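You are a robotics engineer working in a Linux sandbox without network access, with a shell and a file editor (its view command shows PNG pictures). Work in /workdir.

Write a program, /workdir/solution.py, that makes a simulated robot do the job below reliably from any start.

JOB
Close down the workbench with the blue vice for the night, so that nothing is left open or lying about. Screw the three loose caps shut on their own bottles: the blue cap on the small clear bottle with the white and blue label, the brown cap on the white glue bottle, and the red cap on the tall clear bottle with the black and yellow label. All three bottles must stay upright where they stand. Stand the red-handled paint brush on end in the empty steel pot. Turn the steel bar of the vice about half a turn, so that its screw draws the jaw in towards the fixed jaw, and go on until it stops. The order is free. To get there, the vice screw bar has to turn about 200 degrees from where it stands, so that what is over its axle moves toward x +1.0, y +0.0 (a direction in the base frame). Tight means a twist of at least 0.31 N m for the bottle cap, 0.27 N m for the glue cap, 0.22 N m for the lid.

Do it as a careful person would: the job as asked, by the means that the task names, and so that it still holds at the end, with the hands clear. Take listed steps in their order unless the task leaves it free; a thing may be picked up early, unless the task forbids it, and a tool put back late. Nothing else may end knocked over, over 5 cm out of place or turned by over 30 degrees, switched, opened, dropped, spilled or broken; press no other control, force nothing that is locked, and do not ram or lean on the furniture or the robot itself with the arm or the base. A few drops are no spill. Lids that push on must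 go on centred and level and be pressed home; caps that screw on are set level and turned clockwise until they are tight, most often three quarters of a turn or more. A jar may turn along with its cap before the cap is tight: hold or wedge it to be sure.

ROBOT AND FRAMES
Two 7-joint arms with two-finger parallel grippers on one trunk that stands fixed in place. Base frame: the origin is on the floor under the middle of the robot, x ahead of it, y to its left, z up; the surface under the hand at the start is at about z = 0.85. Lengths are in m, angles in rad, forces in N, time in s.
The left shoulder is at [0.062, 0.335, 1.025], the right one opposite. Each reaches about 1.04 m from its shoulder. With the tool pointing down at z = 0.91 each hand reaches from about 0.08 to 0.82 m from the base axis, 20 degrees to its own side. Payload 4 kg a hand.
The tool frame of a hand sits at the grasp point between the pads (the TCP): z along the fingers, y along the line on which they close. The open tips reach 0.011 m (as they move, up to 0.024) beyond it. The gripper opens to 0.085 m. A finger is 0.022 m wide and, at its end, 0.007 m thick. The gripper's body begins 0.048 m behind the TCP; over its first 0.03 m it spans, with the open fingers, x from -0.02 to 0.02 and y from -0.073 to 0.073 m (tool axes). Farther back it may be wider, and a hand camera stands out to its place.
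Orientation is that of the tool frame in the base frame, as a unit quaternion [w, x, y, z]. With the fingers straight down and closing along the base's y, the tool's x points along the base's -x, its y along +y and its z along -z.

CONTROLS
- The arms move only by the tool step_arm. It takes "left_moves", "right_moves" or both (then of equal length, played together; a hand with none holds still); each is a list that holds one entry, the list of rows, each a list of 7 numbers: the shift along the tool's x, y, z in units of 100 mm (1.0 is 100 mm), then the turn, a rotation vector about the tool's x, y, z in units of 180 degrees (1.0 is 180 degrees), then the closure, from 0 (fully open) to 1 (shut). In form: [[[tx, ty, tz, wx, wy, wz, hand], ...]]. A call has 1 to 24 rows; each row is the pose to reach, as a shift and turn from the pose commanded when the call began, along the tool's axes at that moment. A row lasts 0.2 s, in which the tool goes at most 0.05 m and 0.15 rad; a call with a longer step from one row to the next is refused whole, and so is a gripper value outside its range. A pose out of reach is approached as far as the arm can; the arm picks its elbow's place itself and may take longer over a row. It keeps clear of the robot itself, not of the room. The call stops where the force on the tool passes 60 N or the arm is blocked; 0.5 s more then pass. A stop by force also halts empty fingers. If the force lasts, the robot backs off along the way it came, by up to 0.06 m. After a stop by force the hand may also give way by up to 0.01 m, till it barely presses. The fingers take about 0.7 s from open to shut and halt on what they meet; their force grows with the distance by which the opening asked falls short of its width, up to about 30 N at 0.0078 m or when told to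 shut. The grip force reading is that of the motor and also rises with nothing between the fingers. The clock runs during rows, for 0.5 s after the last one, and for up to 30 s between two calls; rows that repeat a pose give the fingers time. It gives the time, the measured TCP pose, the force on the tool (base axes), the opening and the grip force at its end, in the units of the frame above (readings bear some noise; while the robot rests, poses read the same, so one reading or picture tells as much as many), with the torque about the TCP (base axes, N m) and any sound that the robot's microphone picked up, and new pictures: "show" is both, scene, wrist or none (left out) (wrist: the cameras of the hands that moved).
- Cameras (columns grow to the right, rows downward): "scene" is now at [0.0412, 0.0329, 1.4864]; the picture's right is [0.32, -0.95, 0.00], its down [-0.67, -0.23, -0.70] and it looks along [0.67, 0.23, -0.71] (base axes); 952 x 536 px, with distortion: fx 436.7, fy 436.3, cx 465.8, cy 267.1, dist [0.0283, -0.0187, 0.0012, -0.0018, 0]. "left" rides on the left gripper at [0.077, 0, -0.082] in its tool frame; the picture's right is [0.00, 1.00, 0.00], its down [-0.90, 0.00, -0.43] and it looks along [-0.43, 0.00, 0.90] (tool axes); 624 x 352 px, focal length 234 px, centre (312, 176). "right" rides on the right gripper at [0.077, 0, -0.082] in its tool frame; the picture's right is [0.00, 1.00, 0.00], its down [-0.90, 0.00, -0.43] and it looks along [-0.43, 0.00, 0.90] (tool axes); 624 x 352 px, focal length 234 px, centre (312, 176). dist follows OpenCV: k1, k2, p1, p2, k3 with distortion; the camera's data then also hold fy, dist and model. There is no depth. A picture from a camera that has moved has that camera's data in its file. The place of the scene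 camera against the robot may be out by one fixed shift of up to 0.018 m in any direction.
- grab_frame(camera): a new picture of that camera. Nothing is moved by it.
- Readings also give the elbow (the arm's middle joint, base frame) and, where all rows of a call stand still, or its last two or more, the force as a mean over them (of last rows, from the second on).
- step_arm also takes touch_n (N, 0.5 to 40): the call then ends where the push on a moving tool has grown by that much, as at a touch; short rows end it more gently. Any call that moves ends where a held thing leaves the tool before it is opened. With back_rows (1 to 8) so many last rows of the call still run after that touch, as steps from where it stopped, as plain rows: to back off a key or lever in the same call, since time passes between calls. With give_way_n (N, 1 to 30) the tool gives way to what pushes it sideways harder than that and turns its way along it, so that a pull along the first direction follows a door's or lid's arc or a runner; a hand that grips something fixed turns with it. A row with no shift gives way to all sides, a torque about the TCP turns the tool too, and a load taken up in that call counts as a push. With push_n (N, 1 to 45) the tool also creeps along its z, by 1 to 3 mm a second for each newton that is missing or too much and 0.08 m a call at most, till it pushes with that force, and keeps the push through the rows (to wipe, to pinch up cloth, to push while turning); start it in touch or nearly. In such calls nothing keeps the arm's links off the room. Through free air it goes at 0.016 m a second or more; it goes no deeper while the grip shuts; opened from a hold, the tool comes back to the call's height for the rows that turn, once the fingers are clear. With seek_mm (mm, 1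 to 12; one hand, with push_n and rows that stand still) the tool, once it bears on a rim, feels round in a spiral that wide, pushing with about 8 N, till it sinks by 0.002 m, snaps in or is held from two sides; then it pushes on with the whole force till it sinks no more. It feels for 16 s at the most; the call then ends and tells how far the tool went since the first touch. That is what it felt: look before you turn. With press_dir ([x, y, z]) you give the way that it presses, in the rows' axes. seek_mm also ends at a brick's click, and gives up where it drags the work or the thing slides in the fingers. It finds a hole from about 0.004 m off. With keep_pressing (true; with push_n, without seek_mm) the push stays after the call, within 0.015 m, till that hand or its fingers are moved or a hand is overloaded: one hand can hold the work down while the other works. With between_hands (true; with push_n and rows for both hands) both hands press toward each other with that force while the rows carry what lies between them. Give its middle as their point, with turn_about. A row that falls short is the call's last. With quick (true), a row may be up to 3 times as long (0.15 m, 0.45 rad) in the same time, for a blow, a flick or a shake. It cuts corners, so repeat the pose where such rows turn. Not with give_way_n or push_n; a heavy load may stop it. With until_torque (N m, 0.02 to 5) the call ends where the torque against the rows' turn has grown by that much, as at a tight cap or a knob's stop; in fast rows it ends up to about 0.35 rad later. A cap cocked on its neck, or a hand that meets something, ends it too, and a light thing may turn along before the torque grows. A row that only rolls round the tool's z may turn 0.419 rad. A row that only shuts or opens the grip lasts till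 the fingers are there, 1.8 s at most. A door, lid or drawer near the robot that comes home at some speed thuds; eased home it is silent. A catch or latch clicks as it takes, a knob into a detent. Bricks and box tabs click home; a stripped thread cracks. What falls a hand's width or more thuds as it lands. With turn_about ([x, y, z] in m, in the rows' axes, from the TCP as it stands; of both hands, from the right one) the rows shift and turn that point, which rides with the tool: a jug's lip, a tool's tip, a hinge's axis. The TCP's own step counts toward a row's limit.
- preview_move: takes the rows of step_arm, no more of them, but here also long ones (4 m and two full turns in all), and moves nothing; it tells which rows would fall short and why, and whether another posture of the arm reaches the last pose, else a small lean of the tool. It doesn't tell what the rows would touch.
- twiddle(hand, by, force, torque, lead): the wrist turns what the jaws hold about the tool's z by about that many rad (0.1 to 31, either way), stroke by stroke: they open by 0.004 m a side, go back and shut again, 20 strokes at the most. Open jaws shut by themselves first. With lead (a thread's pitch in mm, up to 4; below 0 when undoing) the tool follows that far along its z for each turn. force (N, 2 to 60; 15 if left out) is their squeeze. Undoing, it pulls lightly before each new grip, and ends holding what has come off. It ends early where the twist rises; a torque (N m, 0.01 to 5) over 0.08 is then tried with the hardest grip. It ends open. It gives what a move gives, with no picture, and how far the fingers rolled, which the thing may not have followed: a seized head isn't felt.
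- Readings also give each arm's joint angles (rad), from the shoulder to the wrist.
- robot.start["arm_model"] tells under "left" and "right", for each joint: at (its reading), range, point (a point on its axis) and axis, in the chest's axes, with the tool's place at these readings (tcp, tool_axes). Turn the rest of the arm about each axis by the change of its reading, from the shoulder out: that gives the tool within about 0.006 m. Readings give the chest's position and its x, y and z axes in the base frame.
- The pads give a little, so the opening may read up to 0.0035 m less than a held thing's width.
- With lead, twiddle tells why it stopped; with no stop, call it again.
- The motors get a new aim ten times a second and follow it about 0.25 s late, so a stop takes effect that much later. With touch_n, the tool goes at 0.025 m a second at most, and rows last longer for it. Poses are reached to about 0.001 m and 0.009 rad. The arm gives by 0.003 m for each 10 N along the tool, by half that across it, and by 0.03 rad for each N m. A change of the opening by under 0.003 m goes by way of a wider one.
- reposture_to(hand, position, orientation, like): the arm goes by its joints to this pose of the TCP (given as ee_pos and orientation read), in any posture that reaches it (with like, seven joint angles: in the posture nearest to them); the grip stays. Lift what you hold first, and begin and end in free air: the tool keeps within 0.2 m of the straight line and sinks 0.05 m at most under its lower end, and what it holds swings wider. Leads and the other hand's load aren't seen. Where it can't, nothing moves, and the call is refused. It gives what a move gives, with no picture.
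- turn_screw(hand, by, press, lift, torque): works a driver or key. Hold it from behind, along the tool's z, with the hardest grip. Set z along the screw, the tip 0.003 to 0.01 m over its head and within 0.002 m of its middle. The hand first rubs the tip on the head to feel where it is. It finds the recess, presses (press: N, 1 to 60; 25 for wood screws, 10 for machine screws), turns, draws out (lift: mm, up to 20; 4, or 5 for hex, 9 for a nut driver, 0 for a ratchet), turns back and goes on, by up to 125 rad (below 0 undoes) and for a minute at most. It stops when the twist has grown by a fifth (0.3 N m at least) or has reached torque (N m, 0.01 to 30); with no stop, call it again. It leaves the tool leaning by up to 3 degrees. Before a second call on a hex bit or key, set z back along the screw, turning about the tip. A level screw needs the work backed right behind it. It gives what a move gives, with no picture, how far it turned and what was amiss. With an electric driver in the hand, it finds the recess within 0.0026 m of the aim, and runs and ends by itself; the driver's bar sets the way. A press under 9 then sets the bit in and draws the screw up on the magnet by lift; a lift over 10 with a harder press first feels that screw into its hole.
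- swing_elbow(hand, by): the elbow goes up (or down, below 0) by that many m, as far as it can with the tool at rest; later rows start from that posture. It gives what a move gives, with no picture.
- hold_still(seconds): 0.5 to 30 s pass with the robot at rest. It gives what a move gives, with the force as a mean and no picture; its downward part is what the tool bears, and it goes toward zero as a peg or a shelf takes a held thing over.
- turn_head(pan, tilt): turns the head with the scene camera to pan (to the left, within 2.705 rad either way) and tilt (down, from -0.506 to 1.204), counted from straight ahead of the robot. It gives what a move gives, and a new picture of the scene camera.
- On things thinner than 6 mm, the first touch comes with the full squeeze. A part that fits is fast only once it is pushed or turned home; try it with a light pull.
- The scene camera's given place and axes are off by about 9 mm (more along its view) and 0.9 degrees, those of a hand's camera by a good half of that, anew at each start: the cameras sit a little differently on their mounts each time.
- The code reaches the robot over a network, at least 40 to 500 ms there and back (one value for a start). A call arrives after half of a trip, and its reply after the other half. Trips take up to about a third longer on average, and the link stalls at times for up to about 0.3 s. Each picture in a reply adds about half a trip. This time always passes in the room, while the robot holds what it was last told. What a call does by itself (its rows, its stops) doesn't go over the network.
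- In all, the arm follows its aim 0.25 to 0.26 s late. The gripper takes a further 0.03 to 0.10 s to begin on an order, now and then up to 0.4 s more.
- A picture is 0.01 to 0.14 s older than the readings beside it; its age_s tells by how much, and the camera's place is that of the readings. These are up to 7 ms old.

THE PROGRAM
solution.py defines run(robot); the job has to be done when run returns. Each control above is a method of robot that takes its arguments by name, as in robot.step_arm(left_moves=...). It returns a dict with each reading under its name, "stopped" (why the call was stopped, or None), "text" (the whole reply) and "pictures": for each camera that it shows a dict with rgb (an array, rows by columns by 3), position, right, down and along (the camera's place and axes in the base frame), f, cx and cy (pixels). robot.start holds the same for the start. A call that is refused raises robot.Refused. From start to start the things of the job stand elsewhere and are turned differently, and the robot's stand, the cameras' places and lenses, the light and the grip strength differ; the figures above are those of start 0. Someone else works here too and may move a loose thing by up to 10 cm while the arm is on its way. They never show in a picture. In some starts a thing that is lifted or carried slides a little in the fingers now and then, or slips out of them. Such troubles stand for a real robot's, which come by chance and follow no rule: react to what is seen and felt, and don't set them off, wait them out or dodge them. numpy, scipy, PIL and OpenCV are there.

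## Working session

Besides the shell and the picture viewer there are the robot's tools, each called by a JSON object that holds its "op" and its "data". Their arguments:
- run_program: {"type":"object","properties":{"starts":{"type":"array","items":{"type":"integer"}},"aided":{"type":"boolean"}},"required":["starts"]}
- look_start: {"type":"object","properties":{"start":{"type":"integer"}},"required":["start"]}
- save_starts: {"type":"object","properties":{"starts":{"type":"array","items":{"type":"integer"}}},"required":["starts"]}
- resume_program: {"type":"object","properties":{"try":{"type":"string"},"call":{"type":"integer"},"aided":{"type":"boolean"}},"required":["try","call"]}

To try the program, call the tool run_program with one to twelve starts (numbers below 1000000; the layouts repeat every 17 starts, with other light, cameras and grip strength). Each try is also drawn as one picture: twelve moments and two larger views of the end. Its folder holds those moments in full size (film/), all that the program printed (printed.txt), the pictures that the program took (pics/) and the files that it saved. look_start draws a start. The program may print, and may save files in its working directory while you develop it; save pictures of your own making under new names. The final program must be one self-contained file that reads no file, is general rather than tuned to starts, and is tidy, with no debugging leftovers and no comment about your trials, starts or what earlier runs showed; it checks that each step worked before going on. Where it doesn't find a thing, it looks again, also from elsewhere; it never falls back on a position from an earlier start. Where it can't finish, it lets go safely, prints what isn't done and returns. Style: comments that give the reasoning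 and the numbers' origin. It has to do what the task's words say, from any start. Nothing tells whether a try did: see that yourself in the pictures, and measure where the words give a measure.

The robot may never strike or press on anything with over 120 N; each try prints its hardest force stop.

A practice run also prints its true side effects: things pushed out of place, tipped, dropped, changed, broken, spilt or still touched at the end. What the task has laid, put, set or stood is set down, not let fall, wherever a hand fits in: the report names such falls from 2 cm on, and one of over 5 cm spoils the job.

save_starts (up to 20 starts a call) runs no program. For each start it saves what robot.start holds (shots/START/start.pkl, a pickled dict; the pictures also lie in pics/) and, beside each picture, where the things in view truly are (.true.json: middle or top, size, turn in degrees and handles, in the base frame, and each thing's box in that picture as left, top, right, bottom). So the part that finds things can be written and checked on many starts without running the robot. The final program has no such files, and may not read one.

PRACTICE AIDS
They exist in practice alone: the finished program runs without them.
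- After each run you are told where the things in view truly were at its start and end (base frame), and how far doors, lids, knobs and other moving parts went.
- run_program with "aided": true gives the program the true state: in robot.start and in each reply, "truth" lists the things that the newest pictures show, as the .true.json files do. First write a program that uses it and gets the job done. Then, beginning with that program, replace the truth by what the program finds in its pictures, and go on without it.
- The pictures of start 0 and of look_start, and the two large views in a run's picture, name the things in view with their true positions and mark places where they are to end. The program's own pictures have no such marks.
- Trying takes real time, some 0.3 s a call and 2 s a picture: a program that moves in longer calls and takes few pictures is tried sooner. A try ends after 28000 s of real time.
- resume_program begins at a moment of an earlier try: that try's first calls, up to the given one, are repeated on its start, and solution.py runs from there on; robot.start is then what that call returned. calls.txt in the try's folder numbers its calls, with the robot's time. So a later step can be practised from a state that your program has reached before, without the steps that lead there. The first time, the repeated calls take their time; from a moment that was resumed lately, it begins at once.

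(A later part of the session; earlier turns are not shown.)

```bash
cd /workdir/dev; cat kin.py room.py plan.py
```

```text
import numpy as np
from scipy.spatial.transform import Rotation

X, Y, Z = np.eye(3)


def turn(vector):
    """Rotation matrix (or a stack of them) of a rotation vector."""
    vector = np.asarray(vector, float)
    flat = Rotation.from_rotvec(vector.reshape(-1, 3)).as_matrix()
    return flat.reshape(vector.shape[:-1] + (3, 3))


def rotvec(matrix):
    flat = Rotation.from_matrix(matrix.reshape(-1, 3, 3)).as_rotvec()
    return flat.reshape(matrix.shape[:-2] + (3,))


def about(axis, angle):
    return turn(np.multiply.outer(angle, axis))


def unit(v):
    return v / np.maximum(np.linalg.norm(v, axis=-1, keepdims=True), 1e-12)


def wrap(angle):
    return (angle + np.pi) % (2 * np.pi) - np.pi


def attitude(yaw, lean=0.0, roll=0.0):
    """Tool axes: lean 0 points down, lean pi/2 points level along yaw.

    With roll 0 the fingers close along a level line and the camera is on top.
    """
    return about(Z, yaw) @ about(Y, -np.asarray(lean, float)) @ np.diag([1.0, -1, -1]) @ about(Z, roll)


class Chain:
    """Kinematics of one arm, on stacks of joint vectors."""

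    def __init__(self, model, chest, chest_axes):
        axes = np.array(chest_axes, float).T
        self.at = np.array(model["at"])
        self.limit = np.array(model["range"])
        self.point = np.array(model["point"]) @ axes.T + chest
        self.axis = unit(np.array(model["axis"]) @ axes.T)
        self.tcp = axes @ model["tcp"] + chest
        self.tool = Rotation.from_matrix(axes @ np.array(model["tool_axes"]).T).as_matrix()
        self.skew = np.array([np.cross(np.eye(3), a) for a in self.axis])
        # With all joints at zero the arm stands straight up and its axes are z, y, z, y, z, y, z.
        _, tool, points, along = self.forward(np.zeros(7))
        self.sign = np.sign(along[:, 1] + along[:, 2])
        self.upright = tool
        self.shoulder = np.append(points[0, :2], points[1, 2])
        self.upper, self.fore = np.diff(points[[1, 3, 5], 2])
        self.hand = self.forward(np.zeros(7))[0][2] - points[5, 2]

    def forward(self, q):
        """TCP, tool axes, a point on each joint and each joint's axis."""
        d = (np.asarray(q) - self.at)[..., None, None]
        rot = np.broadcast_to(np.eye(3), d.shape[:-3] + (3, 3))
        shift = np.zeros(d.shape[:-3] + (3,))
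        points, axes = [], []
        for i, k in enumerate(self.skew):
            points.append(rot @ self.point[i] + shift)
            axes.append(rot @ self.axis[i])
            angle = d[..., i, :, :]
            rot = rot @ (np.eye(3) + np.sin(angle) * k + (1 - np.cos(angle)) * (k @ k))
            shift = points[-1] - rot @ self.point[i]
        return rot @ self.tcp + shift, rot @ self.tool, np.stack(points, -2), np.stack(axes, -2)

    def settle(self, q, p, rot, rounds=5):
        """Newton steps from q to the pose; also tells which poses were met."""
        q = np.array(q, float)
        for k in range(rounds + 1):
            tcp, tool, points, axes = self.forward(q)
            spin = 0.5 * np.cross(tool, rot, axis=-2).sum(-1)
            error = np.concatenate([p - tcp, 0.3 * spin], -1)
            if k == rounds:
                break
            jac = np.concatenate([np.cross(axes, tcp[..., None, :] - points), 0.3 * axes], -1)
            gram = np.swapaxes(jac, -1, -2) @ jac + 2e-5 * np.eye(6)
            step = (jac @ np.linalg.solve(gram, error[..., None]))[..., 0]
            step /= np.maximum(1, np.abs(step).max(-1, keepdims=True) / 0.3)
            q = np.clip(q + step, self.limit[:, 0] + 0.02, self.limit[:, 1] - 0.02)
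        facing = (tool * rot).sum((-1, -2)) > 2
        return q, (np.linalg.norm(error, axis=-1) < 7e-4) & facing

    def inverse(self, p, rot, swivel, flip=False):
        """Joints for a pose, with the elbow swung by swivel from the top.

        The arm is nearly a shoulder ball, an elbow and a wrist ball, which has a closed
        form; Newton steps then make up for the small offsets of the real joints.
        """
        swivel = np.asarray(swivel, float)
        reach = p - self.hand * rot[..., 2] - self.shoulder
        a, b = self.upper, self.fore
        length = np.clip(np.linalg.norm(reach, axis=-1), 0.2, a + b - 5e-4)[..., None]
        line = unit(reach)
        up = unit(Z - line * line[..., 2:])
        side = up * np.cos(swivel)[..., None] + np.cross(line, up) * np.sin(swivel)[..., None]
        along = (a * a - b * b + length ** 2) / (2 * length)
        elbow = line * along + side * np.sqrt(np.maximum(a * a - along ** 2, 0))
        q1 = np.arctan2(elbow[..., 1], elbow[..., 0])
        q2 = np.arccos(np.clip(elbow[..., 2] / a, -1, 1))
        # An elbow behind the shoulder is reached by leaning back, not by turning round.
        back = np.abs(wrap(q1 - np.arctan2(line[..., 1], line[..., 0]))) > np.pi / 2
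        q1, q2 = wrap(q1 + np.pi * back), np.where(back, -q2, q2)
        frame = about(Z, q1) @ about(Y, q2)
        fore = np.einsum("...ji,...j->...i", frame, unit(line * length - elbow))
        q3, q4 = np.arctan2(fore[..., 1], fore[..., 0]), np.arccos(np.clip(fore[..., 2], -1, 1))
        frame = frame @ about(Z, q3) @ about(Y, q4)
        wrist = np.swapaxes(frame, -1, -2) @ rot @ self.upright.T
        q5 = np.arctan2(wrist[..., 1, 2], wrist[..., 0, 2])
        q6 = np.arccos(np.clip(wrist[..., 2, 2], -1, 1))
        q7 = np.arctan2(wrist[..., 2, 1], -wrist[..., 2, 0])
        q5, q6, q7 = wrap(q5 + np.pi * flip), np.where(flip, -q6, q6), wrap(q7 + np.pi * flip)
        q = np.stack([q1, q2, q3, q4, q5, q6, q7], -1) * self.sign
        return self.settle(np.clip(q, self.limit[:, 0], self.limit[:, 1]), p, rot)
from collections import namedtuple
from kin import *

# ------------------------------------------------------------------ what the things measure

BENCH_Z = 0.85
FULL_OPEN = 0.085

# Heights count from the bench. ring: height and radius of the coloured ring under the thread.
# holds: heights at which the body is straight. tight: the twist that the job asks for.
Bottle = namedtuple("Bottle", "cap radius shoulder top ring holds tight")
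BOTTLES = {
    "tall bottle": Bottle("red cap", 0.038, 0.165, 0.243, (0.218, 0.016), (0.07, 0.10, 0.125, 0.142), 0.22),
    "small bottle": Bottle("blue cap", 0.029, 0.112, 0.148, (0.130, 0.0145), (0.045, 0.06, 0.078), 0.31),
    "glue bottle": Bottle("brown cap", 0.026, 0.098, 0.128, (0.110, 0.014), (0.04, 0.052, 0.066), 0.27),
}
# sink: how far the cap drops over the neck before its thread catches.
Cap = namedtuple("Cap", "radius height sink")
CAPS = {
    "red cap": Cap(0.0175, 0.022, 0.015),
    "blue cap": Cap(0.015, 0.016, 0.010),
    "brown cap": Cap(0.015, 0.016, 0.010),
}
POT_RADIUS, POT_HEIGHT = 0.030, 0.080
BRUSH_HALF = 0.077

# Everything round, as stacked cylinders (radius, top). A neck counts with its cap on.
OUTLINES = {"pot": [(POT_RADIUS, POT_HEIGHT)], "tin": [(0.055, 0.119)], "spray can": [(0.033, 0.202)]}
OUTLINES.update({name: [(cap.radius, cap.height)] for name, cap in CAPS.items()})
OUTLINES.update({name: [(b.radius, b.shoulder), (0.5 * b.radius + 0.011, 0.5 * (b.shoulder + b.ring[0])),
                        (CAPS[b.cap].radius, b.top + 0.007)] for name, b in BOTTLES.items()})

# The vice is bolted to the bench, so it carries the frame of the fixed furniture: the origin lies
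# on the bench's level under the middle of the bar, u runs along the bench, v along the screw
# towards the wall. Boxes are (u from, u to, v from, v to, z from, z to).
AXLE_Z, BAR_HALF = 0.046, 0.082
BENCH = (-0.13, 1.5, 0.071, 0.69, -0.85, 0.0)
VICE = [(-0.086, 0.086, 0.070, 0.199, 0.0, 0.016),  # foot
        (-0.078, 0.078, 0.160, 0.186, 0.0, 0.024),  # bolts
        (-0.039, 0.039, 0.072, 0.192, 0.0, 0.078),  # body
        (-0.039, 0.039, 0.072, 0.135, 0.0, 0.112),
        (-0.072, 0.072, 0.048, 0.104, 0.098, 0.126),  # jaws
        (-0.038, 0.038, 0.016, 0.072, 0.026, 0.085),  # slide
        (-0.038, 0.038, 0.030, 0.072, 0.085, 0.120)]
BAR = (-BAR_HALF, BAR_HALF, -0.016, 0.016, 0.0, 0.085)
SURROUNDINGS = [(-2.0, 2.0, 0.69, 2.0, -1.0, 2.0),  # wall
                (0.165, 2.0, 0.665, 2.0, 0.265, 0.70),  # tool board
                (0.29, 2.0, 0.61, 2.0, 0.42, 0.48),  # its hooks
                (0.1, 2.0, -2.0, -0.40, -1.0, 0.15)]  # the neighbouring bench
MAST = [(-0.04, 0.0, 0.05, 1.40), (0.0, 0.0, 2.0, 0.76)]  # the head's post, the robot's deck
HEAD = np.array([-0.01, 0.0, 1.48, 0.12])


def tip_reach(width):
    """How far the finger tips stand beyond the TCP: they swing on links 57.5 mm long."""
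    return np.sqrt(0.0575 ** 2 - (0.037 - (FULL_OPEN - width) / 2) ** 2) - 0.033


FINGER_BALLS = 16


def hand_balls(width, load=()):
    """The hand as balls (x, y, z, radius) in tool axes: fingers, then the rest, then the load."""
    half, tip = width / 2, tip_reach(width)
    knuckle, crank = tip - 0.047, -0.087 + 0.28 * (FULL_OPEN - width)
    finger = [(x, half + 0.004, tip - back, 0.006) for x in (-0.0055, 0.0055) for back in (0.0055, 0.017, 0.029)]
    finger += [(x, half + 0.009, knuckle, 0.012) for x in (-0.009, 0.009)]
    links = [(x, 0.5 * half + 0.011, 0.5 * knuckle - 0.039, 0.011) for x in (-0.01, 0.01)]
    links += [(0, half + 0.02, knuckle - 0.003, 0.014), (0, 0.06, crank, 0.016),
              (0, 0.5 * half + 0.04, 0.5 * (knuckle + crank), 0.015)]
    body = [(0, 0, -0.083, 0.026)] + [(0, 0, -z, 0.041) for z in (0.112, 0.15, 0.19, 0.23, 0.27)]
    body += [(0.081, y, -0.098, 0.025) for y in (-0.009, 0.009)] + [(0.05, 0, -0.115, 0.015)]
    body += [(0.066, y, -0.148, 0.026) for y in (-0.028, 0, 0.028)] + [(-0.035, y, -0.1, 0.026) for y in (-0.01, 0.01)]
    mirror = np.array([1, -1, 1, 1])
    return np.vstack([finger, finger * mirror, links, links * mirror, body, np.reshape(load, (-1, 4))])


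HAND_BALLS = len(hand_balls(0.0))


def carry(balls, p, rot):
    """Balls given in tool axes, at a pose or a stack of poses."""
    centres = p[..., None, :] + balls[:, :3] @ np.swapaxes(rot, -1, -2)
    return np.concatenate([centres, np.broadcast_to(balls[:, 3:], centres.shape[:-1] + (1,))], -1)


def arm_balls(chain, q, hand):
    """The hand's balls, then 7 for wrist and forearm, 9 for elbow and upper arm, 4 for the foot."""
    p, rot, points, axes = chain.forward(q)
    shoulder, elbow, wrist = points[..., 1, :], points[..., 3, :], points[..., 5, :]
    parts = [(wrist + s * axes[..., 5, :], 0.045) for s in (-0.024, 0.024)]
    parts += [(wrist + t * (elbow - wrist), r) for t, r in
              ((0.17, 0.048), (0.34, 0.046), (0.5, 0.05), (0.66, 0.052), (0.83, 0.055))]
    parts += [(elbow + s * axes[..., 3, :], 0.053) for s in (-0.028, 0.028)]
    parts += [(elbow + t * (shoulder - elbow), 0.055) for t in np.linspace(0.12, 0.88, 7)]
    parts += [(shoulder - drop * Z, 0.065) for drop in (0.0, 0.08, 0.16, 0.24)]
    links = np.stack([np.concatenate([c, np.full(c.shape[:-1] + (1,), r)], -1) for c, r in parts], -2)
    return np.concatenate([carry(hand, p, rot), links], -2).astype(np.float32)


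def between(balls, others):
    """Least gap between each set of balls in a stack and one other set."""
    a, b = balls[..., :3], others[:, :3]
    square = (a * a).sum(-1)[..., None] + (b * b).sum(-1) - 2 * a @ b.T
    return ((np.sqrt(np.maximum(square, 0)) - others[:, 3]).min(-1) - balls[..., 3]).min(-1)


def to_box(u, v, z, box):
    parts = [np.maximum(low - c, c - high) for c, low, high in zip((u, v, z), box[::2], box[1::2])]
    inside = np.minimum(np.maximum(np.maximum(parts[0], parts[1]), parts[2]), 0)
    return np.sqrt(sum(np.maximum(part, 0) ** 2 for part in parts)) + inside


def to_cylinder(x, y, z, cx, cy, radius, top):
    out, up = np.sqrt((x - cx) ** 2 + (y - cy) ** 2) - radius, z - top
    return np.sqrt(np.maximum(out, 0) ** 2 + np.maximum(up, 0) ** 2) + np.minimum(np.maximum(out, up), 0)


class Room:
    """Where the things were last seen, and how near a set of balls comes to them."""

    def __init__(self):
        self.at = {}  # name -> (x, y) of round things, (x, y, yaw) of the vice and the lying brush
        self.brush_in_pot = False

    def changed(self, name, place):
        """The same room with one thing somewhere else."""
        room = Room()
        room.at, room.brush_in_pot = {**self.at, name: np.asarray(place)}, self.brush_in_pot
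        return room

    def frame(self, name):
        x, y, yaw = self.at[name]
        return np.array([x, y, BENCH_Z]), about(Z, yaw)

    def local(self, points, name="vice"):
        origin, axes = self.frame(name)
        return np.moveaxis(((points - origin) @ axes).astype(np.float32), -1, 0)

    def over_bench(self, points, inset=0.0):
        u, v, _ = self.local(points)
        return (u > BENCH[0] + inset) & (v > BENCH[2] + inset) & (v < BENCH[3] - inset)

    def distances(self, centres):
        """Yields each thing's name and its distance from every centre."""
        x, y, z = np.moveaxis(centres.astype(np.float32), -1, 0)
        for cylinder in MAST:
            yield "robot", to_cylinder(x, y, z, *cylinder)
        yield "robot", np.linalg.norm(centres - HEAD[:3].astype(np.float32), axis=-1) - HEAD[3]
        for name, place in self.at.items():
            outline = OUTLINES.get(name, [])
            if name == "pot" and self.brush_in_pot:
                outline = outline + [(0.06, 2 * BRUSH_HALF + 0.005)]  # it may lean any way
            for radius, top in outline:
                yield name, to_cylinder(x, y, z, float(place[0]), float(place[1]), radius, BENCH_Z + top)
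        if "brush" in self.at:
            uvz = self.local(centres, "brush")
            yield "brush", to_box(*uvz, (0.0, BRUSH_HALF, -0.018, 0.018, 0, 0.012))
            yield "brush", to_box(*uvz, (-BRUSH_HALF, 0.0, -0.01, 0.01, 0, 0.011))
        if "vice" not in self.at:
            yield "bench", z - (BENCH_Z + 0.26)  # nothing is known yet: stay over the tallest thing
            return
        uvz = self.local(centres)
        yield "bench", to_box(*uvz, BENCH)
        yield "bar", to_box(*uvz, BAR)
        for box in VICE + SURROUNDINGS:
            yield "fixed", to_box(*uvz, box)
        # Past the farthest thing of the job the bench holds small things, a cup of liquid among them.
        last = max(self.local(np.append(place[:2], 0))[0] for place in self.at.values())
        yield "clutter", to_box(*uvz, (max(float(last) + 0.06, 0.6), 2.0, BENCH[2], BENCH[3], 0.0, 0.075))

    def gap(self, balls, touch=(), loaded=0, ignore=()):
        """Least clearance of each set of balls; fingers and load may meet what touch names."""
        radius = balls[..., 3]
        least = np.full(radius.shape, np.inf, np.float32)
        # The rest of the hand comes close to what the fingers hold, but its place there is well known.
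        allowance = np.full(radius.shape[-1], 0.006, np.float32)
        allowance[:FINGER_BALLS] = allowance[HAND_BALLS:HAND_BALLS + loaded] = 1.0
        for name, distance in self.distances(balls[..., :3]):
            if name not in ignore:
                np.minimum(least, distance + allowance if name in touch else distance, out=least)
< truncated lines 302-474 >
... np.stack(path, 1), np.stack(gaps, 1)
    return options


# Worth of a stroke of 0, 10, ... 100 degrees: a cap needs about 270 in all.
STROKE_WORTH = np.array([-4.0, -2.0, -0.9, -0.2, 0.3, 0.65, 0.9, 1.05, 1.15, 1.22, 1.27])


def plan_bottle(arms, room, name, fetch=False, turner=None, grip=None):
    """The best pair of grips on a bottle: one hand holds its body, the other works its cap.

    With fetch the cap must also be picked off the bench at the same lean. grip is the (lean, roll)
    of a cap that the turner holds already.
    """
    bottle, found = BOTTLES[name], []
    hand, open_hand = hand_balls(2 * CAPS[bottle.cap].radius + CAP_PLAY), hand_balls(FULL_OPEN)
    for turner in [turner] if turner else arms:
        holder = arms[arms[0] is turner]
        turns = turn_options(turner, room, name, grip[:1] if grip else CAP_LEANS)
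        turns = turns[turns.roll == grip[1]] if grip else turns
        turns.worth = -0.5 * turns.lean - 0.25 * np.abs(turns.swivel) - 0.02 * travel(turns.q, turner.q)
        if fetch and len(turns):
            picks = pick_options(turner, room, bottle.cap, np.unique(turns.lean))
            alike = (turns.lean[:, None] == picks.lean) & (turns.roll[:, None] == picks.roll)
            ease = safety(picks.gap) - 0.04 * travel(turns.q[:, None], picks.q)
            turns.worth += np.where(alike, ease, -np.inf).max(1, initial=-np.inf)
            turns = turns[np.isfinite(turns.worth)]
        if not len(turns):
            continue
        turns = turns[np.argsort(-(safety(turns.gaps) + STROKE_WORTH).max(1) - turns.worth)[:160]]
        balls = arm_balls(turner.chain, np.concatenate([turns.end[:, None], turns.path], 1), hand)
        holds = hold_options(holder, room, name)
        # One posture for each pose is enough, or the list would be the same few poses over again.
        poses = np.column_stack([holds.yaw, holds.lean, holds.roll, holds.height])
        holds = holds[np.sort(np.unique(poses, axis=0, return_index=True)[1])]
        rank = np.arange(len(holds))
        for k in rank[(rank < 15) | (rank % (len(holds) // 45 + 1) == 0)]:
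            hold = holds[k]
            apart = between(balls, arm_balls(holder.chain, hold.q, open_hand))
            apart[:, 0] = np.minimum(apart[:, 0], between(balls[:, 0], arm_balls(holder.chain, hold.end, open_hand)))
            gaps = np.minimum(turns.gaps, np.minimum.accumulate(apart, 1)[:, 1:] - 0.008)
            score = np.where(gaps > LEAST_GAP, safety(gaps) + STROKE_WORTH + turns.worth[:, None], -np.inf)[:, 1:]
            row, steps = np.unravel_index(score.argmax(), score.shape)
            if np.isfinite(score[row, steps]):
                found.append(Plan(score=score[row, steps] + hold.merit, holder=holder, hold=hold, turner=turner,
                                  turn=turns[row], stroke=(steps + 1) * STROKE_STEP, gap=gaps[row, steps + 1]))
    for plan in sorted(found, key=lambda plan: -plan.score)[:6]:
        waiting = arm_balls(plan.turner.chain, plan.turn.end, hand)
        if Way(plan.holder.chain, room, plan.holder.q, plan.hold.end, open_hand, waiting).find() is not None:
            return plan
    return None


def bar_track(angle):
    """Where (u, z from the axle) the shut finger tips are while they push a bar end at that angle.

    The tips are 14 mm thick and the bar 9 mm. On its way up the end is pushed by its ball, 20 mm above
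    the tips; over the top the tips follow 60 mm from the axle; below level they go straight down,
    which keeps the knuckles off the hub.
    """
    cos, sin = np.cos(angle), np.sin(angle)
    if angle > np.pi / 2:
        return np.array([0.08 * cos - 0.012, 0.08 * sin - 0.02])
    if angle > 0:
        return np.array([0.06 * cos - 0.007 - 0.0045 * sin, 0.06 * sin + 0.0045 * cos])
    return np.array([0.053, (0.046 * sin + 0.0045) / cos])


BAR_SWEEP = np.radians([145, -48])  # one push takes an end from the first angle to the second


def bar_pose(room, rot, angle, rise=0.0):
    origin, axes = room.frame("vice")
    u, z = bar_track(angle)
    return origin + axes @ (u, 0.0, AXLE_Z + z + rise) - tip_reach(0.0) * rot[..., 2], rot


def plan_vice(arms, room):
    """Hands that can push the bar round from above, leaning away from the jaws; best first."""
    found, hand = [], hand_balls(0.0)
    for arm in arms:
        options = Options().times(lean=np.radians([15, 22, 30]), roll=(0.0, np.pi), skew=(0.0, -0.25, 0.25))
        options.rot = attitude(room.at["vice"][2] + np.pi / 2 + options.skew, options.lean, options.roll)
        options.p = bar_pose(room, options.rot, BAR_SWEEP[0], 0.09)[0]
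        options = postures(arm.chain, room, options, hand)
        way = [bar_pose(room, options.rot, angle) for angle in np.linspace(*BAR_SWEEP, 12)]
        options = extend(arm.chain, room, options, way, hand, ignore=("bar",))
        worth = merit(options, arm.q) - np.abs(options.skew) - np.abs(options.lean - 0.38)
        found += [(worth[k], arm, options[k]) for k in range(len(options))]
    return [entry[1:] for entry in sorted(found, key=lambda entry: -entry[0])]


# Where the brush can be gripped, along it from its middle, and how wide it is there: the thick part
# of the handle, its waist, and the ferrule.
BRUSH_GRIPS = np.array([(-0.052, 0.0215), (-0.028, 0.018), (0.025, 0.036)])


def brush_load(tip, along):
    """Balls for a held brush, from its bristles' end and its direction."""
    sizes = ((0.012, 0.019), (0.034, 0.019), (0.056, 0.019), (0.08, 0.011), (0.1, 0.01), (0.12, 0.011), (0.145, 0.011))
    return np.array([(*tip - back * along, radius) for back, radius in sizes])


def brush_opening(grip, skew):
    """Pads 22 mm wide need more room when they stand askew; 22 mm more are play."""
    return BRUSH_GRIPS[grip, 1] / np.cos(skew) + 0.022 * np.abs(np.tan(skew)) + 0.022


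def brush_pose(place, grip, skew, lean, roll):
    """The tool on a brush that lies at place (x, y, yaw), the pads' lowest corner 2 mm over the bench."""
    rot = attitude(place[2] + skew, lean, roll)
    along = about(Z, place[2] + skew)[..., 0]
    tips = np.append(place[:2], BENCH_Z) + np.multiply.outer(BRUSH_GRIPS[grip, 0], about(Z, place[2])[:, 0])
    tips = tips + 0.009 * np.sin(lean)[..., None] * along + (0.002 + 0.011 * np.abs(np.sin(lean)))[..., None] * Z
    return tips - rot[..., 2] * tip_reach(BRUSH_GRIPS[grip, 1])[..., None], rot


def brush_in_hand(grip, lean, roll):
    """The bristles' end and the brush's direction in tool axes, as a grip ought to leave them."""
    p, rot = brush_pose(np.zeros(3), grip, 0.0, lean, roll)
    return (np.array([BRUSH_HALF, 0, BENCH_Z + 0.006]) - p) @ rot, X @ rot


def pot_options(arm, room, tip, along, other=None):
    """Poses in which a brush held like that stands bristles down on the pot's floor; best first."""
    xy = room.at["pot"]
    options = Options().times(yaw=bearings(arm.chain, xy, 1.5 * STROKE_STEP))
    level = unit(Z - along * along[2])  # the part of the tool's z that ends up level
    options.rot = about(Z, options.yaw) @ np.array([level, np.cross(-along, level), -along])
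    options.p = np.append(xy, BENCH_Z + 0.003) - options.rot @ tip
    hand = hand_balls(0.05)
    options = postures(arm.chain, room, options, hand, other=other)
    way = [(options.p - back * options.rot[:, :, 2], options.rot) for back in (0.035, 0.07)]
    options = extend(arm.chain, room, options, way, hand, other=other)
    way = [(options.p + rise * Z, options.rot) for rise in (0.03, 0.06, 0.09, POT_HEIGHT + 0.035)]
    options = extend(arm.chain, room, options, way, hand, other=other)
    return options[np.argsort(-merit(options, arm.q))]


def brush_options(arm, room, grip, skew, leans):
    place, touch = room.at["brush"], ("brush", "bench")
    hand = hand_balls(brush_opening(grip, skew))
    options = Options().times(grip=[grip], skew=[skew], lean=leans, roll=(0.0, np.pi))
    options.p, options.rot = brush_pose(place, options.grip, options.skew, options.lean, options.roll)
    options = postures(arm.chain, room, options, hand, touch)
    way = [backed(options.p, options.rot, share) for share in (0.4, 0.8, 1.2)]
    return extend(arm.chain, room, options, way, hand, touch)


def plan_brush(arms, room):
    """The best grip on the lying brush, and whether the hand can take it to the pot like that.

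    Where the brush lies across the edge of reach, the pads come askew and turn it as they shut.
    """
    best, onward = None, {}
    origin, axes = room.frame("brush")
    for arm, grip, skew in product(arms, range(len(BRUSH_GRIPS)), (0.0, -0.3, 0.3, -0.55, 0.55)):
        pivot = origin + axes @ (BRUSH_GRIPS[grip, 0], 0, 0.008)
        swept = np.array([brush_load(pivot + (BRUSH_HALF - BRUSH_GRIPS[grip, 0]) * along, along)
                          for along in about(Z, np.linspace(0.4, 1, 4) * skew) @ axes[:, 0]])
        if skew and room.gap(swept, ignore=("brush", "bench")).min() < 0:
            continue
        picks = brush_options(arm, room, grip, skew, np.radians([-45, -30, -15, 0, 12, 24, 36, 48]))
        for k, worth in enumerate(merit(picks, arm.q)):
            pick = picks[k]
            key = (arm, grip, pick.lean, pick.roll)
            if key not in onward:
                onward[key] = pot_options(arm, room, *brush_in_hand(*key[1:]))
            stands = onward[key]
            # Upright pads hold more of the thin handle; with roll pi the camera ends on top and sees the pot.
            worth += 0.5 * (pick.roll > 0) - 0.6 * abs(pick.lean - 0.25) - 2.5 * abs(skew) - 0.3 * grip
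            worth += (safety(stands.gap) - 0.08 * travel(pick.end, stands.end)).max(initial=-3.0)
            if best is None or worth > best.worth:
                best = Plan(worth=worth, arm=arm, pick=pick, direct=len(stands) > 0)
    return best


def free_spots(room, name):
    """Places on the bench for laying a thing aside, the emptiest first."""
    origin, axes = room.frame("vice")
    u, v = np.meshgrid(np.arange(-0.04, 0.5, 0.04), np.arange(0.14, 0.56, 0.04))
    points = origin + np.column_stack([u.ravel(), v.ravel(), np.full(u.size, 0.01)]) @ axes.T
    gaps = room.gap(np.column_stack([points, np.zeros(len(points))])[:, None], ignore=(name, "bench"))
    worth = np.minimum(gaps, 0.11) - 0.1 * np.linalg.norm(points[:, :2] - (0.45, 0.12), axis=1)
    return [points[k, :2] for k in np.argsort(-worth) if gaps[k] > 0.045]


class Way:
    """Finds straight joint moves between two postures that touch nothing (two trees, grown to meet)."""

    def __init__(self, chain, room, start, goal, hand, other):
        self.chain, self.room, self.hand, self.other = chain, room, hand, other
        self.ends = np.array([start, goal])
        self.end_gap = room.arm_gap(chain, self.ends, hand, other=other)
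        self.rng = np.random.default_rng(0)

    def free_share(self, a, b, want, over_bench):
        """How much of each leg from a to b is clear."""
        counts = (np.abs(b - a).max(-1) / max(want, 0.015)).astype(int) + 1
        leg = np.repeat(np.arange(len(a)), counts)
        share = (np.arange(len(leg)) + 1 - (np.cumsum(counts) - counts)[leg]) / counts[leg]
        q = a[leg] + share[:, None] * (b - a)[leg]
        # Near its ends a way cannot be clearer than they are.
        away = np.abs(q[:, None] - self.ends).max(-1)
        need = np.minimum(want, (self.end_gap - 0.003 + 0.04 * away).min(-1))
        ok = self.room.arm_gap(self.chain, q, self.hand, other=self.other) > need
        if over_bench:
            ok &= self.room.over_bench(self.chain.forward(q)[0], 0.03) | (away.min(-1) < 0.3)
        free = np.ones(len(a))
        np.minimum.at(free, leg[~ok], (share - 1 / counts[leg])[~ok])
        return free

    def grow(self, rounds, *demands):
        trees, parents = [[end] for end in self.ends], [[-1], [-1]]
        low, high = self.chain.limit.T + [[0.1], [-0.1]]
        for count in range(rounds):
            side = count % 2
            nodes, others = np.array(trees[side]), np.array(trees[1 - side])
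            apart = np.linalg.norm(nodes[:, None] - others, axis=-1) * self.rng.uniform(1, 2, (len(nodes), len(others)))
            near, far = np.unravel_index(np.argsort(apart, axis=None)[:3], apart.shape)
            # Most ways out of a tight place lead up, or back along the hand; the rest is chance.
            roots = self.rng.integers(0, len(nodes), 14)
            p, rot = self.chain.forward(nodes[roots[:6]])[:2]
            p = p + self.rng.uniform(0, 0.2, (6, 1)) * Z - self.rng.uniform(0, 0.08, (6, 1)) * rot[:, :, 2]
            lifted = self.chain.settle(nodes[roots[:6]], p, rot, rounds=3)[0]
            loose = nodes[roots[6:]] + self.rng.normal(0, 0.3, (8, 7)) + 0.15 * (self.ends[1 - side] - nodes[roots[6:]])
            roots = np.concatenate([near, roots])
            aims = np.vstack([others[far], np.clip(np.vstack([lifted, loose]), low, high)])
            free = self.free_share(nodes[roots], aims, *demands)
            for k, root in enumerate(roots):
                if k < len(near) and free[k] == 1:
                    halves = []
                    for tree, node in sorted([(side, root), (1 - side, far[k])]):
                        halves.append([])
                        while node >= 0:
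                            halves[-1].append(trees[tree][node])
                            node = parents[tree][node]
                    return np.array(halves[0][::-1] + halves[1])
                step = (aims[k] - nodes[root]) * (1 if free[k] == 1 else 0.8 * free[k])
                if np.abs(step).max() > 0.05:
                    trees[side].append(nodes[root] + step)
                    parents[side].append(root)
        return None

    def shorten(self, points, *demands):
        points = np.insert(points, range(1, len(points)), 0.5 * (points[1:] + points[:-1]), 0)
        cost = np.triu(travel(points[:, None], points) + 0.3 * np.linalg.norm(points[:, None] - points, axis=-1))
        passed = np.eye(len(points), k=1, dtype=bool)
        while True:
            before = dijkstra(cost, indices=0, return_predecessors=True)[1]
            way = [len(points) - 1]
            while way[0]:
                way.insert(0, before[way[0]])
            a, b = np.array(way[:-1]), np.array(way[1:])
            a, b = a[~passed[a, b]], b[~passed[a, b]]
            if not len(a):
                return points[way[1:]]
            passed[a, b] = self.free_share(points[a], points[b], *demands) == 1
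            cost[a, b] *= passed[a, b]

    def find(self):
        """The postures to pass, or None. A load stays over the bench if it can, lest it fall to the floor."""
        demands = [(0.03, True), (0.018, True)] * (len(self.hand) > HAND_BALLS)
        for demand in demands + [(0.03, False), (0.018, False), (0.008, False)]:
            points = self.grow(40, *demand)
            if points is not None:
                return self.shorten(points, *demand)
        return None
```

```bash
cd /workdir/dev; cat arm.py fake.py dbg.py build.py
```

```text
from plan import *

# ------------------------------------------------------------------ moving the arms

ROW_SHIFT, ROW_TURN = 0.04, 0.13  # a row may take 0.05 m and 0.15 rad; the rest is room for lag
MOST_ROWS = 24


class Trouble(Exception):
    """A step did not work out; the job it belongs to is begun again from a safe state."""


class Arm:
    """One arm: its latest readings, what it holds, and its moves, all given in the base frame."""

    def __init__(self, body, side):
        self.body, self.room, self.side = body, body.room, side
        start = body.robot.start
        self.chain = Chain(start["arm_model"][side], np.array(start["chest position"]), start["chest axes"])
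        self.opening = FULL_OPEN  # as asked; width is what the fingers read
        self.holds, self.style, self.release = None, None, FULL_OPEN  # what, how, and the opening that frees it
        self.load = ()  # balls in tool axes, for a held thing that is loose
        self.retreat = []  # poses that lead back out of the present approach

    def read(self, reply):
        self.p, self.q, quaternion, self.force, self.moment, self.width = (
            np.array(reply[f"{self.side}_{key}"], float)
            for key in ("ee_pos", "joint angles", "orientation", "ft_force", "moment", "grip_width"))
        self.rot = Rotation.from_quat(np.roll(quaternion, -1)).as_matrix()

    @property
    def other(self):
        return self.body.arms[self.body.arms[0] is self]

    @property
    def hand(self):
        return hand_balls(float(np.clip(self.width, 0, FULL_OPEN)), self.load)

    @property
    def balls(self):
        return arm_balls(self.chain, self.q, self.hand)

    def play(self, poses, opening=None, **options):
        """Runs through poses and tells why it was stopped, if it was.

        Rows count from the commanded pose, which friction keeps up to 2 mm from the true one. Giving
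        them as differences from the measured pose keeps that error from adding up.
        """
        self.opening = self.opening if opening is None else opening
        for first in range(0, len(poses), MOST_ROWS):
            rows = [[*self.rot.T @ (p - self.p) * 10, *rotvec(self.rot.T @ rot) / np.pi, 1 - self.opening / FULL_OPEN]
                    for p, rot in poses[first:first + MOST_ROWS]]
            reply = self.body.call("step_arm", **{self.side + "_moves": [np.array(rows).tolist()]}, **options)
            if reply["stopped"]:
                return reply["stopped"]
        return None

    def go(self, *poses, step=ROW_SHIFT, **options):
        """Straight lines from pose to pose."""
        rows, (p0, rot0) = [], (self.p, self.rot)
        for p, rot in poses:
            spin = rotvec(rot @ rot0.T)
            count = int(max(np.linalg.norm(p - p0) / step, np.linalg.norm(spin) / ROW_TURN)) + 1
            rows += [(p0 + (p - p0) * s, turn(spin * s) @ rot0) for s in np.arange(1, count + 1) / count]
            p0, rot0 = p, rot
        return self.play(rows, **options)

    def shift(self, by, **options):
        return self.go((self.p + by, self.rot), **options)

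    def trim(self, p, rot, within=0.0005):
        """Takes out what friction leaves of a move, and insists that the pose was reached."""
        for _ in range(4):
            if np.linalg.norm(p - self.p) < within and np.linalg.norm(rotvec(rot @ self.rot.T)) < 0.012:
                return
            if np.linalg.norm(p - self.p) > 0.012 or self.go((p, rot)):
                break
        if np.linalg.norm(p - self.p) > within + 0.002:
            raise Trouble(f"the {self.side} hand did not get to its place")

    def approach(self, *poses, within=0.0005):
        """Goes in among the things, ready to stop at a touch."""
        if self.go(*poses, touch_n=10):
            raise Trouble(f"the {self.side} hand met something on its way in")
        self.trim(*poses[-1], within)

    def rest(self, rows=2, **options):
        """Stands still; the force is then read as a mean."""
        return self.play([(self.p, self.rot)] * rows, **options)

    def grip(self, opening):
        self.rest(1, opening=float(np.clip(opening, 0, FULL_OPEN)))

    def let_go(self):
        self.grip(self.release)
        self.holds, self.load = None, ()

    def twist(self, centre):
        """Torque on the hand about the upright line through centre."""
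        return self.moment[2] + np.cross(self.p - centre, self.force)[2]

    def back_out(self):
        if self.retreat:
            self.go(*self.retreat)
        self.retreat = []

    def swing(self, goal, splits=2):
        """One straight joint move; the controller refuses wide arcs, so those go in halves."""
        p, rot = self.chain.forward(goal)[:2]
        quaternion = np.roll(Rotation.from_matrix(rot).as_quat(), 1)
        try:
            reply = self.body.robot.reposture_to(hand=self.side, position=p.tolist(), orientation=quaternion.tolist(),
                                                 like=goal.tolist())
        except self.body.robot.Refused as refusal:
            if not splits:
                raise Trouble(f"the {self.side} arm cannot swing there: {refusal}") from None
            for stage in (0.5 * (self.q + goal), goal):
                self.swing(stage, splits - 1)
            return
        self.body.note(reply)
        if reply["stopped"]:
            raise Trouble(f"the {self.side} arm was stopped on its way: {reply['stopped']}")

    def travel(self, goal):
        """Takes the arm to a posture, round the things and the other arm."""
        self.back_out()
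        if np.linalg.norm(self.chain.forward(goal)[0] - self.p) < 0.003 and np.abs(goal - self.q).max() < 0.25:
            return
        way = Way(self.chain, self.room, self.q, goal, self.hand, self.other.balls).find()
        if way is None:
            raise Trouble(f"no free way for the {self.side} arm")
        for q in way:
            self.swing(q)

    def reach(self, p, rot):
        """Takes the tool to a pose in free air, in the posture that is nearest."""
        options = postures(self.chain, self.room, Options(p=np.array([p]), rot=np.array([rot])), self.hand,
                           other=self.other.balls)
        if not len(options):
            raise Trouble(f"the {self.side} arm has no free posture there")
        self.travel(options.q[merit(options, self.q).argmax()])

    def park(self):
        """High up in front of its shoulder: out of the head camera's way, its own camera on the bench."""
        self.travel(np.array([0.15 if self.side == "left" else -0.3, -0.3, 0, 1.2, 0, 1.5, 0]))


class Body:
    """The robot with its two arms, which every reply brings up to date."""

    def __init__(self, robot, room):
        self.robot, self.room = robot, room
        self.arms = [Arm(self, "left"), Arm(self, "right")]
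        self.note(robot.start)

    def note(self, reply):
        self.reply = reply
        for arm in self.arms:
            arm.read(reply)
        return reply

    def call(self, control, **arguments):
        try:
            return self.note(getattr(self.robot, control)(**arguments))
        except self.robot.Refused as refusal:
            raise Trouble(f"{control} was refused: {refusal}") from None
from arm import *
import pickle, time
np.set_printoptions(precision=4,suppress=True,linewidth=170)
TNAMES={'alcohol bottle':'small bottle','round glue bottle':'glue bottle','sugar soap bottle':'tall bottle','brush pot':'pot','glue cap':'brown cap','bottle cap':'blue cap','lid':'red cap','wood stain tin':'tin','spray can':'spray can','paint brush':'brush','vice screw bar':'vice'}
class Eyes:
    """truth stub"""
    def __init__(s,body):
        s.body,s.room=body,body.room; s.T={}; s.n=0; s.tries={}; s.seen=set()
        s.take(body.robot.start,'start')
    def take(s,r,tag):
        s.seen=set()
        for t in r.get('truth',[]):
            n=TNAMES.get(t['name'])
            if n is None or (n=='red cap' and t['size'][0]>.05): continue
            s.T[n]=t; s.seen.add(n)
            if n=='vice': s.room.at[n]=np.array([*t['centre'][:2],np.arctan2(t['axis'][0],-t['axis'][1])]); continue
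            if any(a.holds==n for a in s.body.arms) or t['foot_top_z'][0]>.86 or (n=='brush' and s.room.brush_in_pot): continue
            new=np.array([*t['centre'][:2],np.radians(t['yaw'])]) if n=='brush' else np.array(t['centre'][:2])
            if n in s.room.at and np.linalg.norm(new[:2]-s.room.at[n][:2])>.004: print('   MOVED',n,s.room.at[n],new,'t',s.body.reply['time_s'],[a.p for a in s.body.arms])
            s.room.at[n]=new
        rec=dict(tag=tag,pictures=r['pictures'],truth=r.get('truth'),reply={k:v for k,v in s.body.reply.items() if k not in('pictures','truth')},holds=[a.holds for a in s.body.arms])
        pickle.dump(rec,open(f'v{s.n:03d}.pkl','wb')); s.n+=1
    def look(s,*cams,tag=''):
        for c in cams: s.take(s.body.robot.grab_frame(camera=c),tag)
    def survey(s):
        d=np.radians
        L,R=s.body.arms
        L.park(); s.look('left',tag='survey')
        for p,rot in (([.45,-.1,1.22],attitude(0,d(25))),([.75,0,1.22],attitude(.3,d(45))),([.55,.1,1.22],attitude(1.2,d(45)))):
            R.reach(np.array(p),rot); s.look('right',tag='survey')
        R.park(); s.look('right',tag='survey')
        for p,rot in (([.45,.25,1.22],attitude(0,d(25))),([.75,.25,1.22],attitude(-.2,d(45))),([.55,.1,1.22],attitude(-1.,d(45)))):
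            L.reach(np.array(p),rot); s.look('left',tag='survey')
        L.park(); s.body.note(s.body.robot.turn_head(pan=.2,tilt=.78)); s.take(s.body.reply,'survey')
        o,A=s.room.frame('vice')
        s.room.at.setdefault('tin',(o+A@[.07,.574,0])[:2]); s.room.at.setdefault('spray can',(o+A@[.37,.594,0])[:2])
    def glance(s): s.look('scene',tag='glance')
    def pinpoint(s,arm,name):
        s.look(arm.side,tag='pin '+name)
        if name not in s.seen: print('   not in truth',name)
        return True
    def held_cap(s,arm,name):
        s.look(arm.side,tag='held '+name); t=s.T[name]
        rim=arm.rot.T@(np.array(t['centre'])-Z*t['size'][2]/2-arm.p)
        print('   held',name,name in s.seen,rim,'tilt',t['tilt'])
        return (rim,arm.rot.T@Z) if np.linalg.norm(rim)<.04 else None
    def require(s,name):
        if name not in s.room.at and s.tries.setdefault(name,0)<1:
            s.tries[name]+=1; s.look('scene','left','right',tag='search')
        if name not in s.room.at: raise Trouble('not found '+name)
        if s.T[name].get('tilt',0)>30 and name in CAPS: s.show(name); raise Trouble('tipped '+name)
    def capped(s,arm,name):
        s.look(arm.side,tag='capped '+name); s.show(name,BOTTLES[name].cap); return True
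    def potted(s,arm):
        s.look(arm.side,'scene',tag='potted'); s.show('brush','pot'); return True
    def held_brush(s,arm,tip,along):
        s.look(arm.side,tag='held brush'); t=s.T['brush']; c=(np.array(t['centre'])-arm.p)@arm.rot
        d=unit(c-(np.array(t['handles'][0])-arm.p)@arm.rot); off=c-(tip-BRUSH_HALF*along)
        print('   held brush','brush' in s.seen,off,d-along); return (c+BRUSH_HALF*d,d) if np.linalg.norm(off)>.003 else (tip,along)
    def bar_angle(s,arm):
        s.look(arm.side,'scene',tag='bar'); return np.radians(s.T['vice']['now']-180)
    def show(s,*names):
        for n in names: print('   T',{k:v for k,v in s.T.get(n,{}).items() if k in('name','centre','yaw','tilt','foot_top_z','now')})
def say(a,tag=''):
    print(tag,a.side,'t',a.body.reply['time_s'],'p',a.p,'F',a.force,'M',a.moment,'w',a.width,'stop:',(a.body.reply['stopped'] or '')[:70],flush=True)
def desc(b):
    if b is None: return 'NONE'
    dg=lambda a:int(round(np.degrees(wrap(a))))
    return f"sc {b.score:.1f} turn {b.turner.side} yaw {dg(b.turn.yaw)} lean {dg(b.turn.lean)} roll {dg(b.turn.roll)} sw {b.turn.swivel} stroke {dg(b.stroke)} gap {b.gap*1000:.0f} | hold yaw {dg(b.hold.yaw)} lean {dg(b.hold.lean)} roll {dg(b.hold.roll)} h {b.hold.height} in {b.hold.inset} sw {b.hold.swivel} gap {b.hold.gap*1000:.0f}"
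import time as _time
def _trace(cls,names,detail=None):
    for n in names:
        def mk(f,n):
            def g(self,*a,**k):
                t=_time.time()
                try: r=f(self,*a,**k)
                except Trouble as e:
                    print(f'  !{n}: {e}',flush=True); raise
                b=self.body; arm=next((x for x in (self,*a) if isinstance(x,Arm)),None)
                print(f"  {n} {[x for x in a if isinstance(x,str)]} t={b.reply['time_s']} real={_time.time()-t:.0f}",*( (arm.side,arm.p,'w',arm.width) if arm else ()),desc(r) if n=='ready_cap' else r,flush=True)
                return r
            return g
        setattr(cls,n,mk(getattr(cls,n),n))
_trace(Work,['take','lower','fetch_cap','lay_cap','ready_cap','hold_bottle','seat_cap','screw_cap','push_bar','fetch_brush','lay_brush','carry_to'])
_note=Body.note
def _n(self,reply):
    r=_note(self,reply)
    if reply.get('stopped'): print('    stop:',reply['time_s'],reply['stopped'][:110],[(a.force) for a in self.arms])
    extra=[l for l in reply['text'].split('\n') if not l.startswith(('left_','right_','chest','head','time','right joints','left joints','stopped'))]
    if extra and any(extra): print('    text:',reply['time_s'],' | '.join(extra)[:260])
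    return r
Body.note=_n
_tw=Arm.twist
_last=[None]
def _t(self,c):
    r=_tw(self,c)
    if _last[0]!=self.body.reply['time_s']: print(f'[{r:.2f}]',end='')
    _last[0]=self.body.reply['time_s']; return r
Arm.twist=_t
import sys,re
mods=sys.argv[1:]
OWN={'kin','room','plan','arm','fake','cam','eyes','jobs','head','find','calib','dbg'}
imports=[];body=[];doc=''
for m in mods:
    src=open(f'/workdir/dev/{m}.py').read()
    if m=='head': doc=src; continue
    out=[]
    for l in src.split('\n'):
        if re.match(r'(import|from) ',l):
            if l.split()[1] not in OWN and l not in imports: imports.append(l)
        else: out.append(l)
    body.append('\n'.join(out).strip('\n'))
std=[l for l in imports if l.split()[1].split('.')[0] not in('numpy','scipy','cv2')]
third=[l for l in imports if l not in std]
key=lambda l:(l.startswith('from'),l)
open('/workdir/solution.py','w').write(doc+'\n'.join(sorted(std,key=key))+'\n\n'+'\n'.join(sorted(third,key=key))+'\n\n'+'\n\n\n'.join(body)+'\n')
import py_compile; py_compile.compile('/workdir/solution.py',doraise=True,cfile='/tmp/x.pyc')
```

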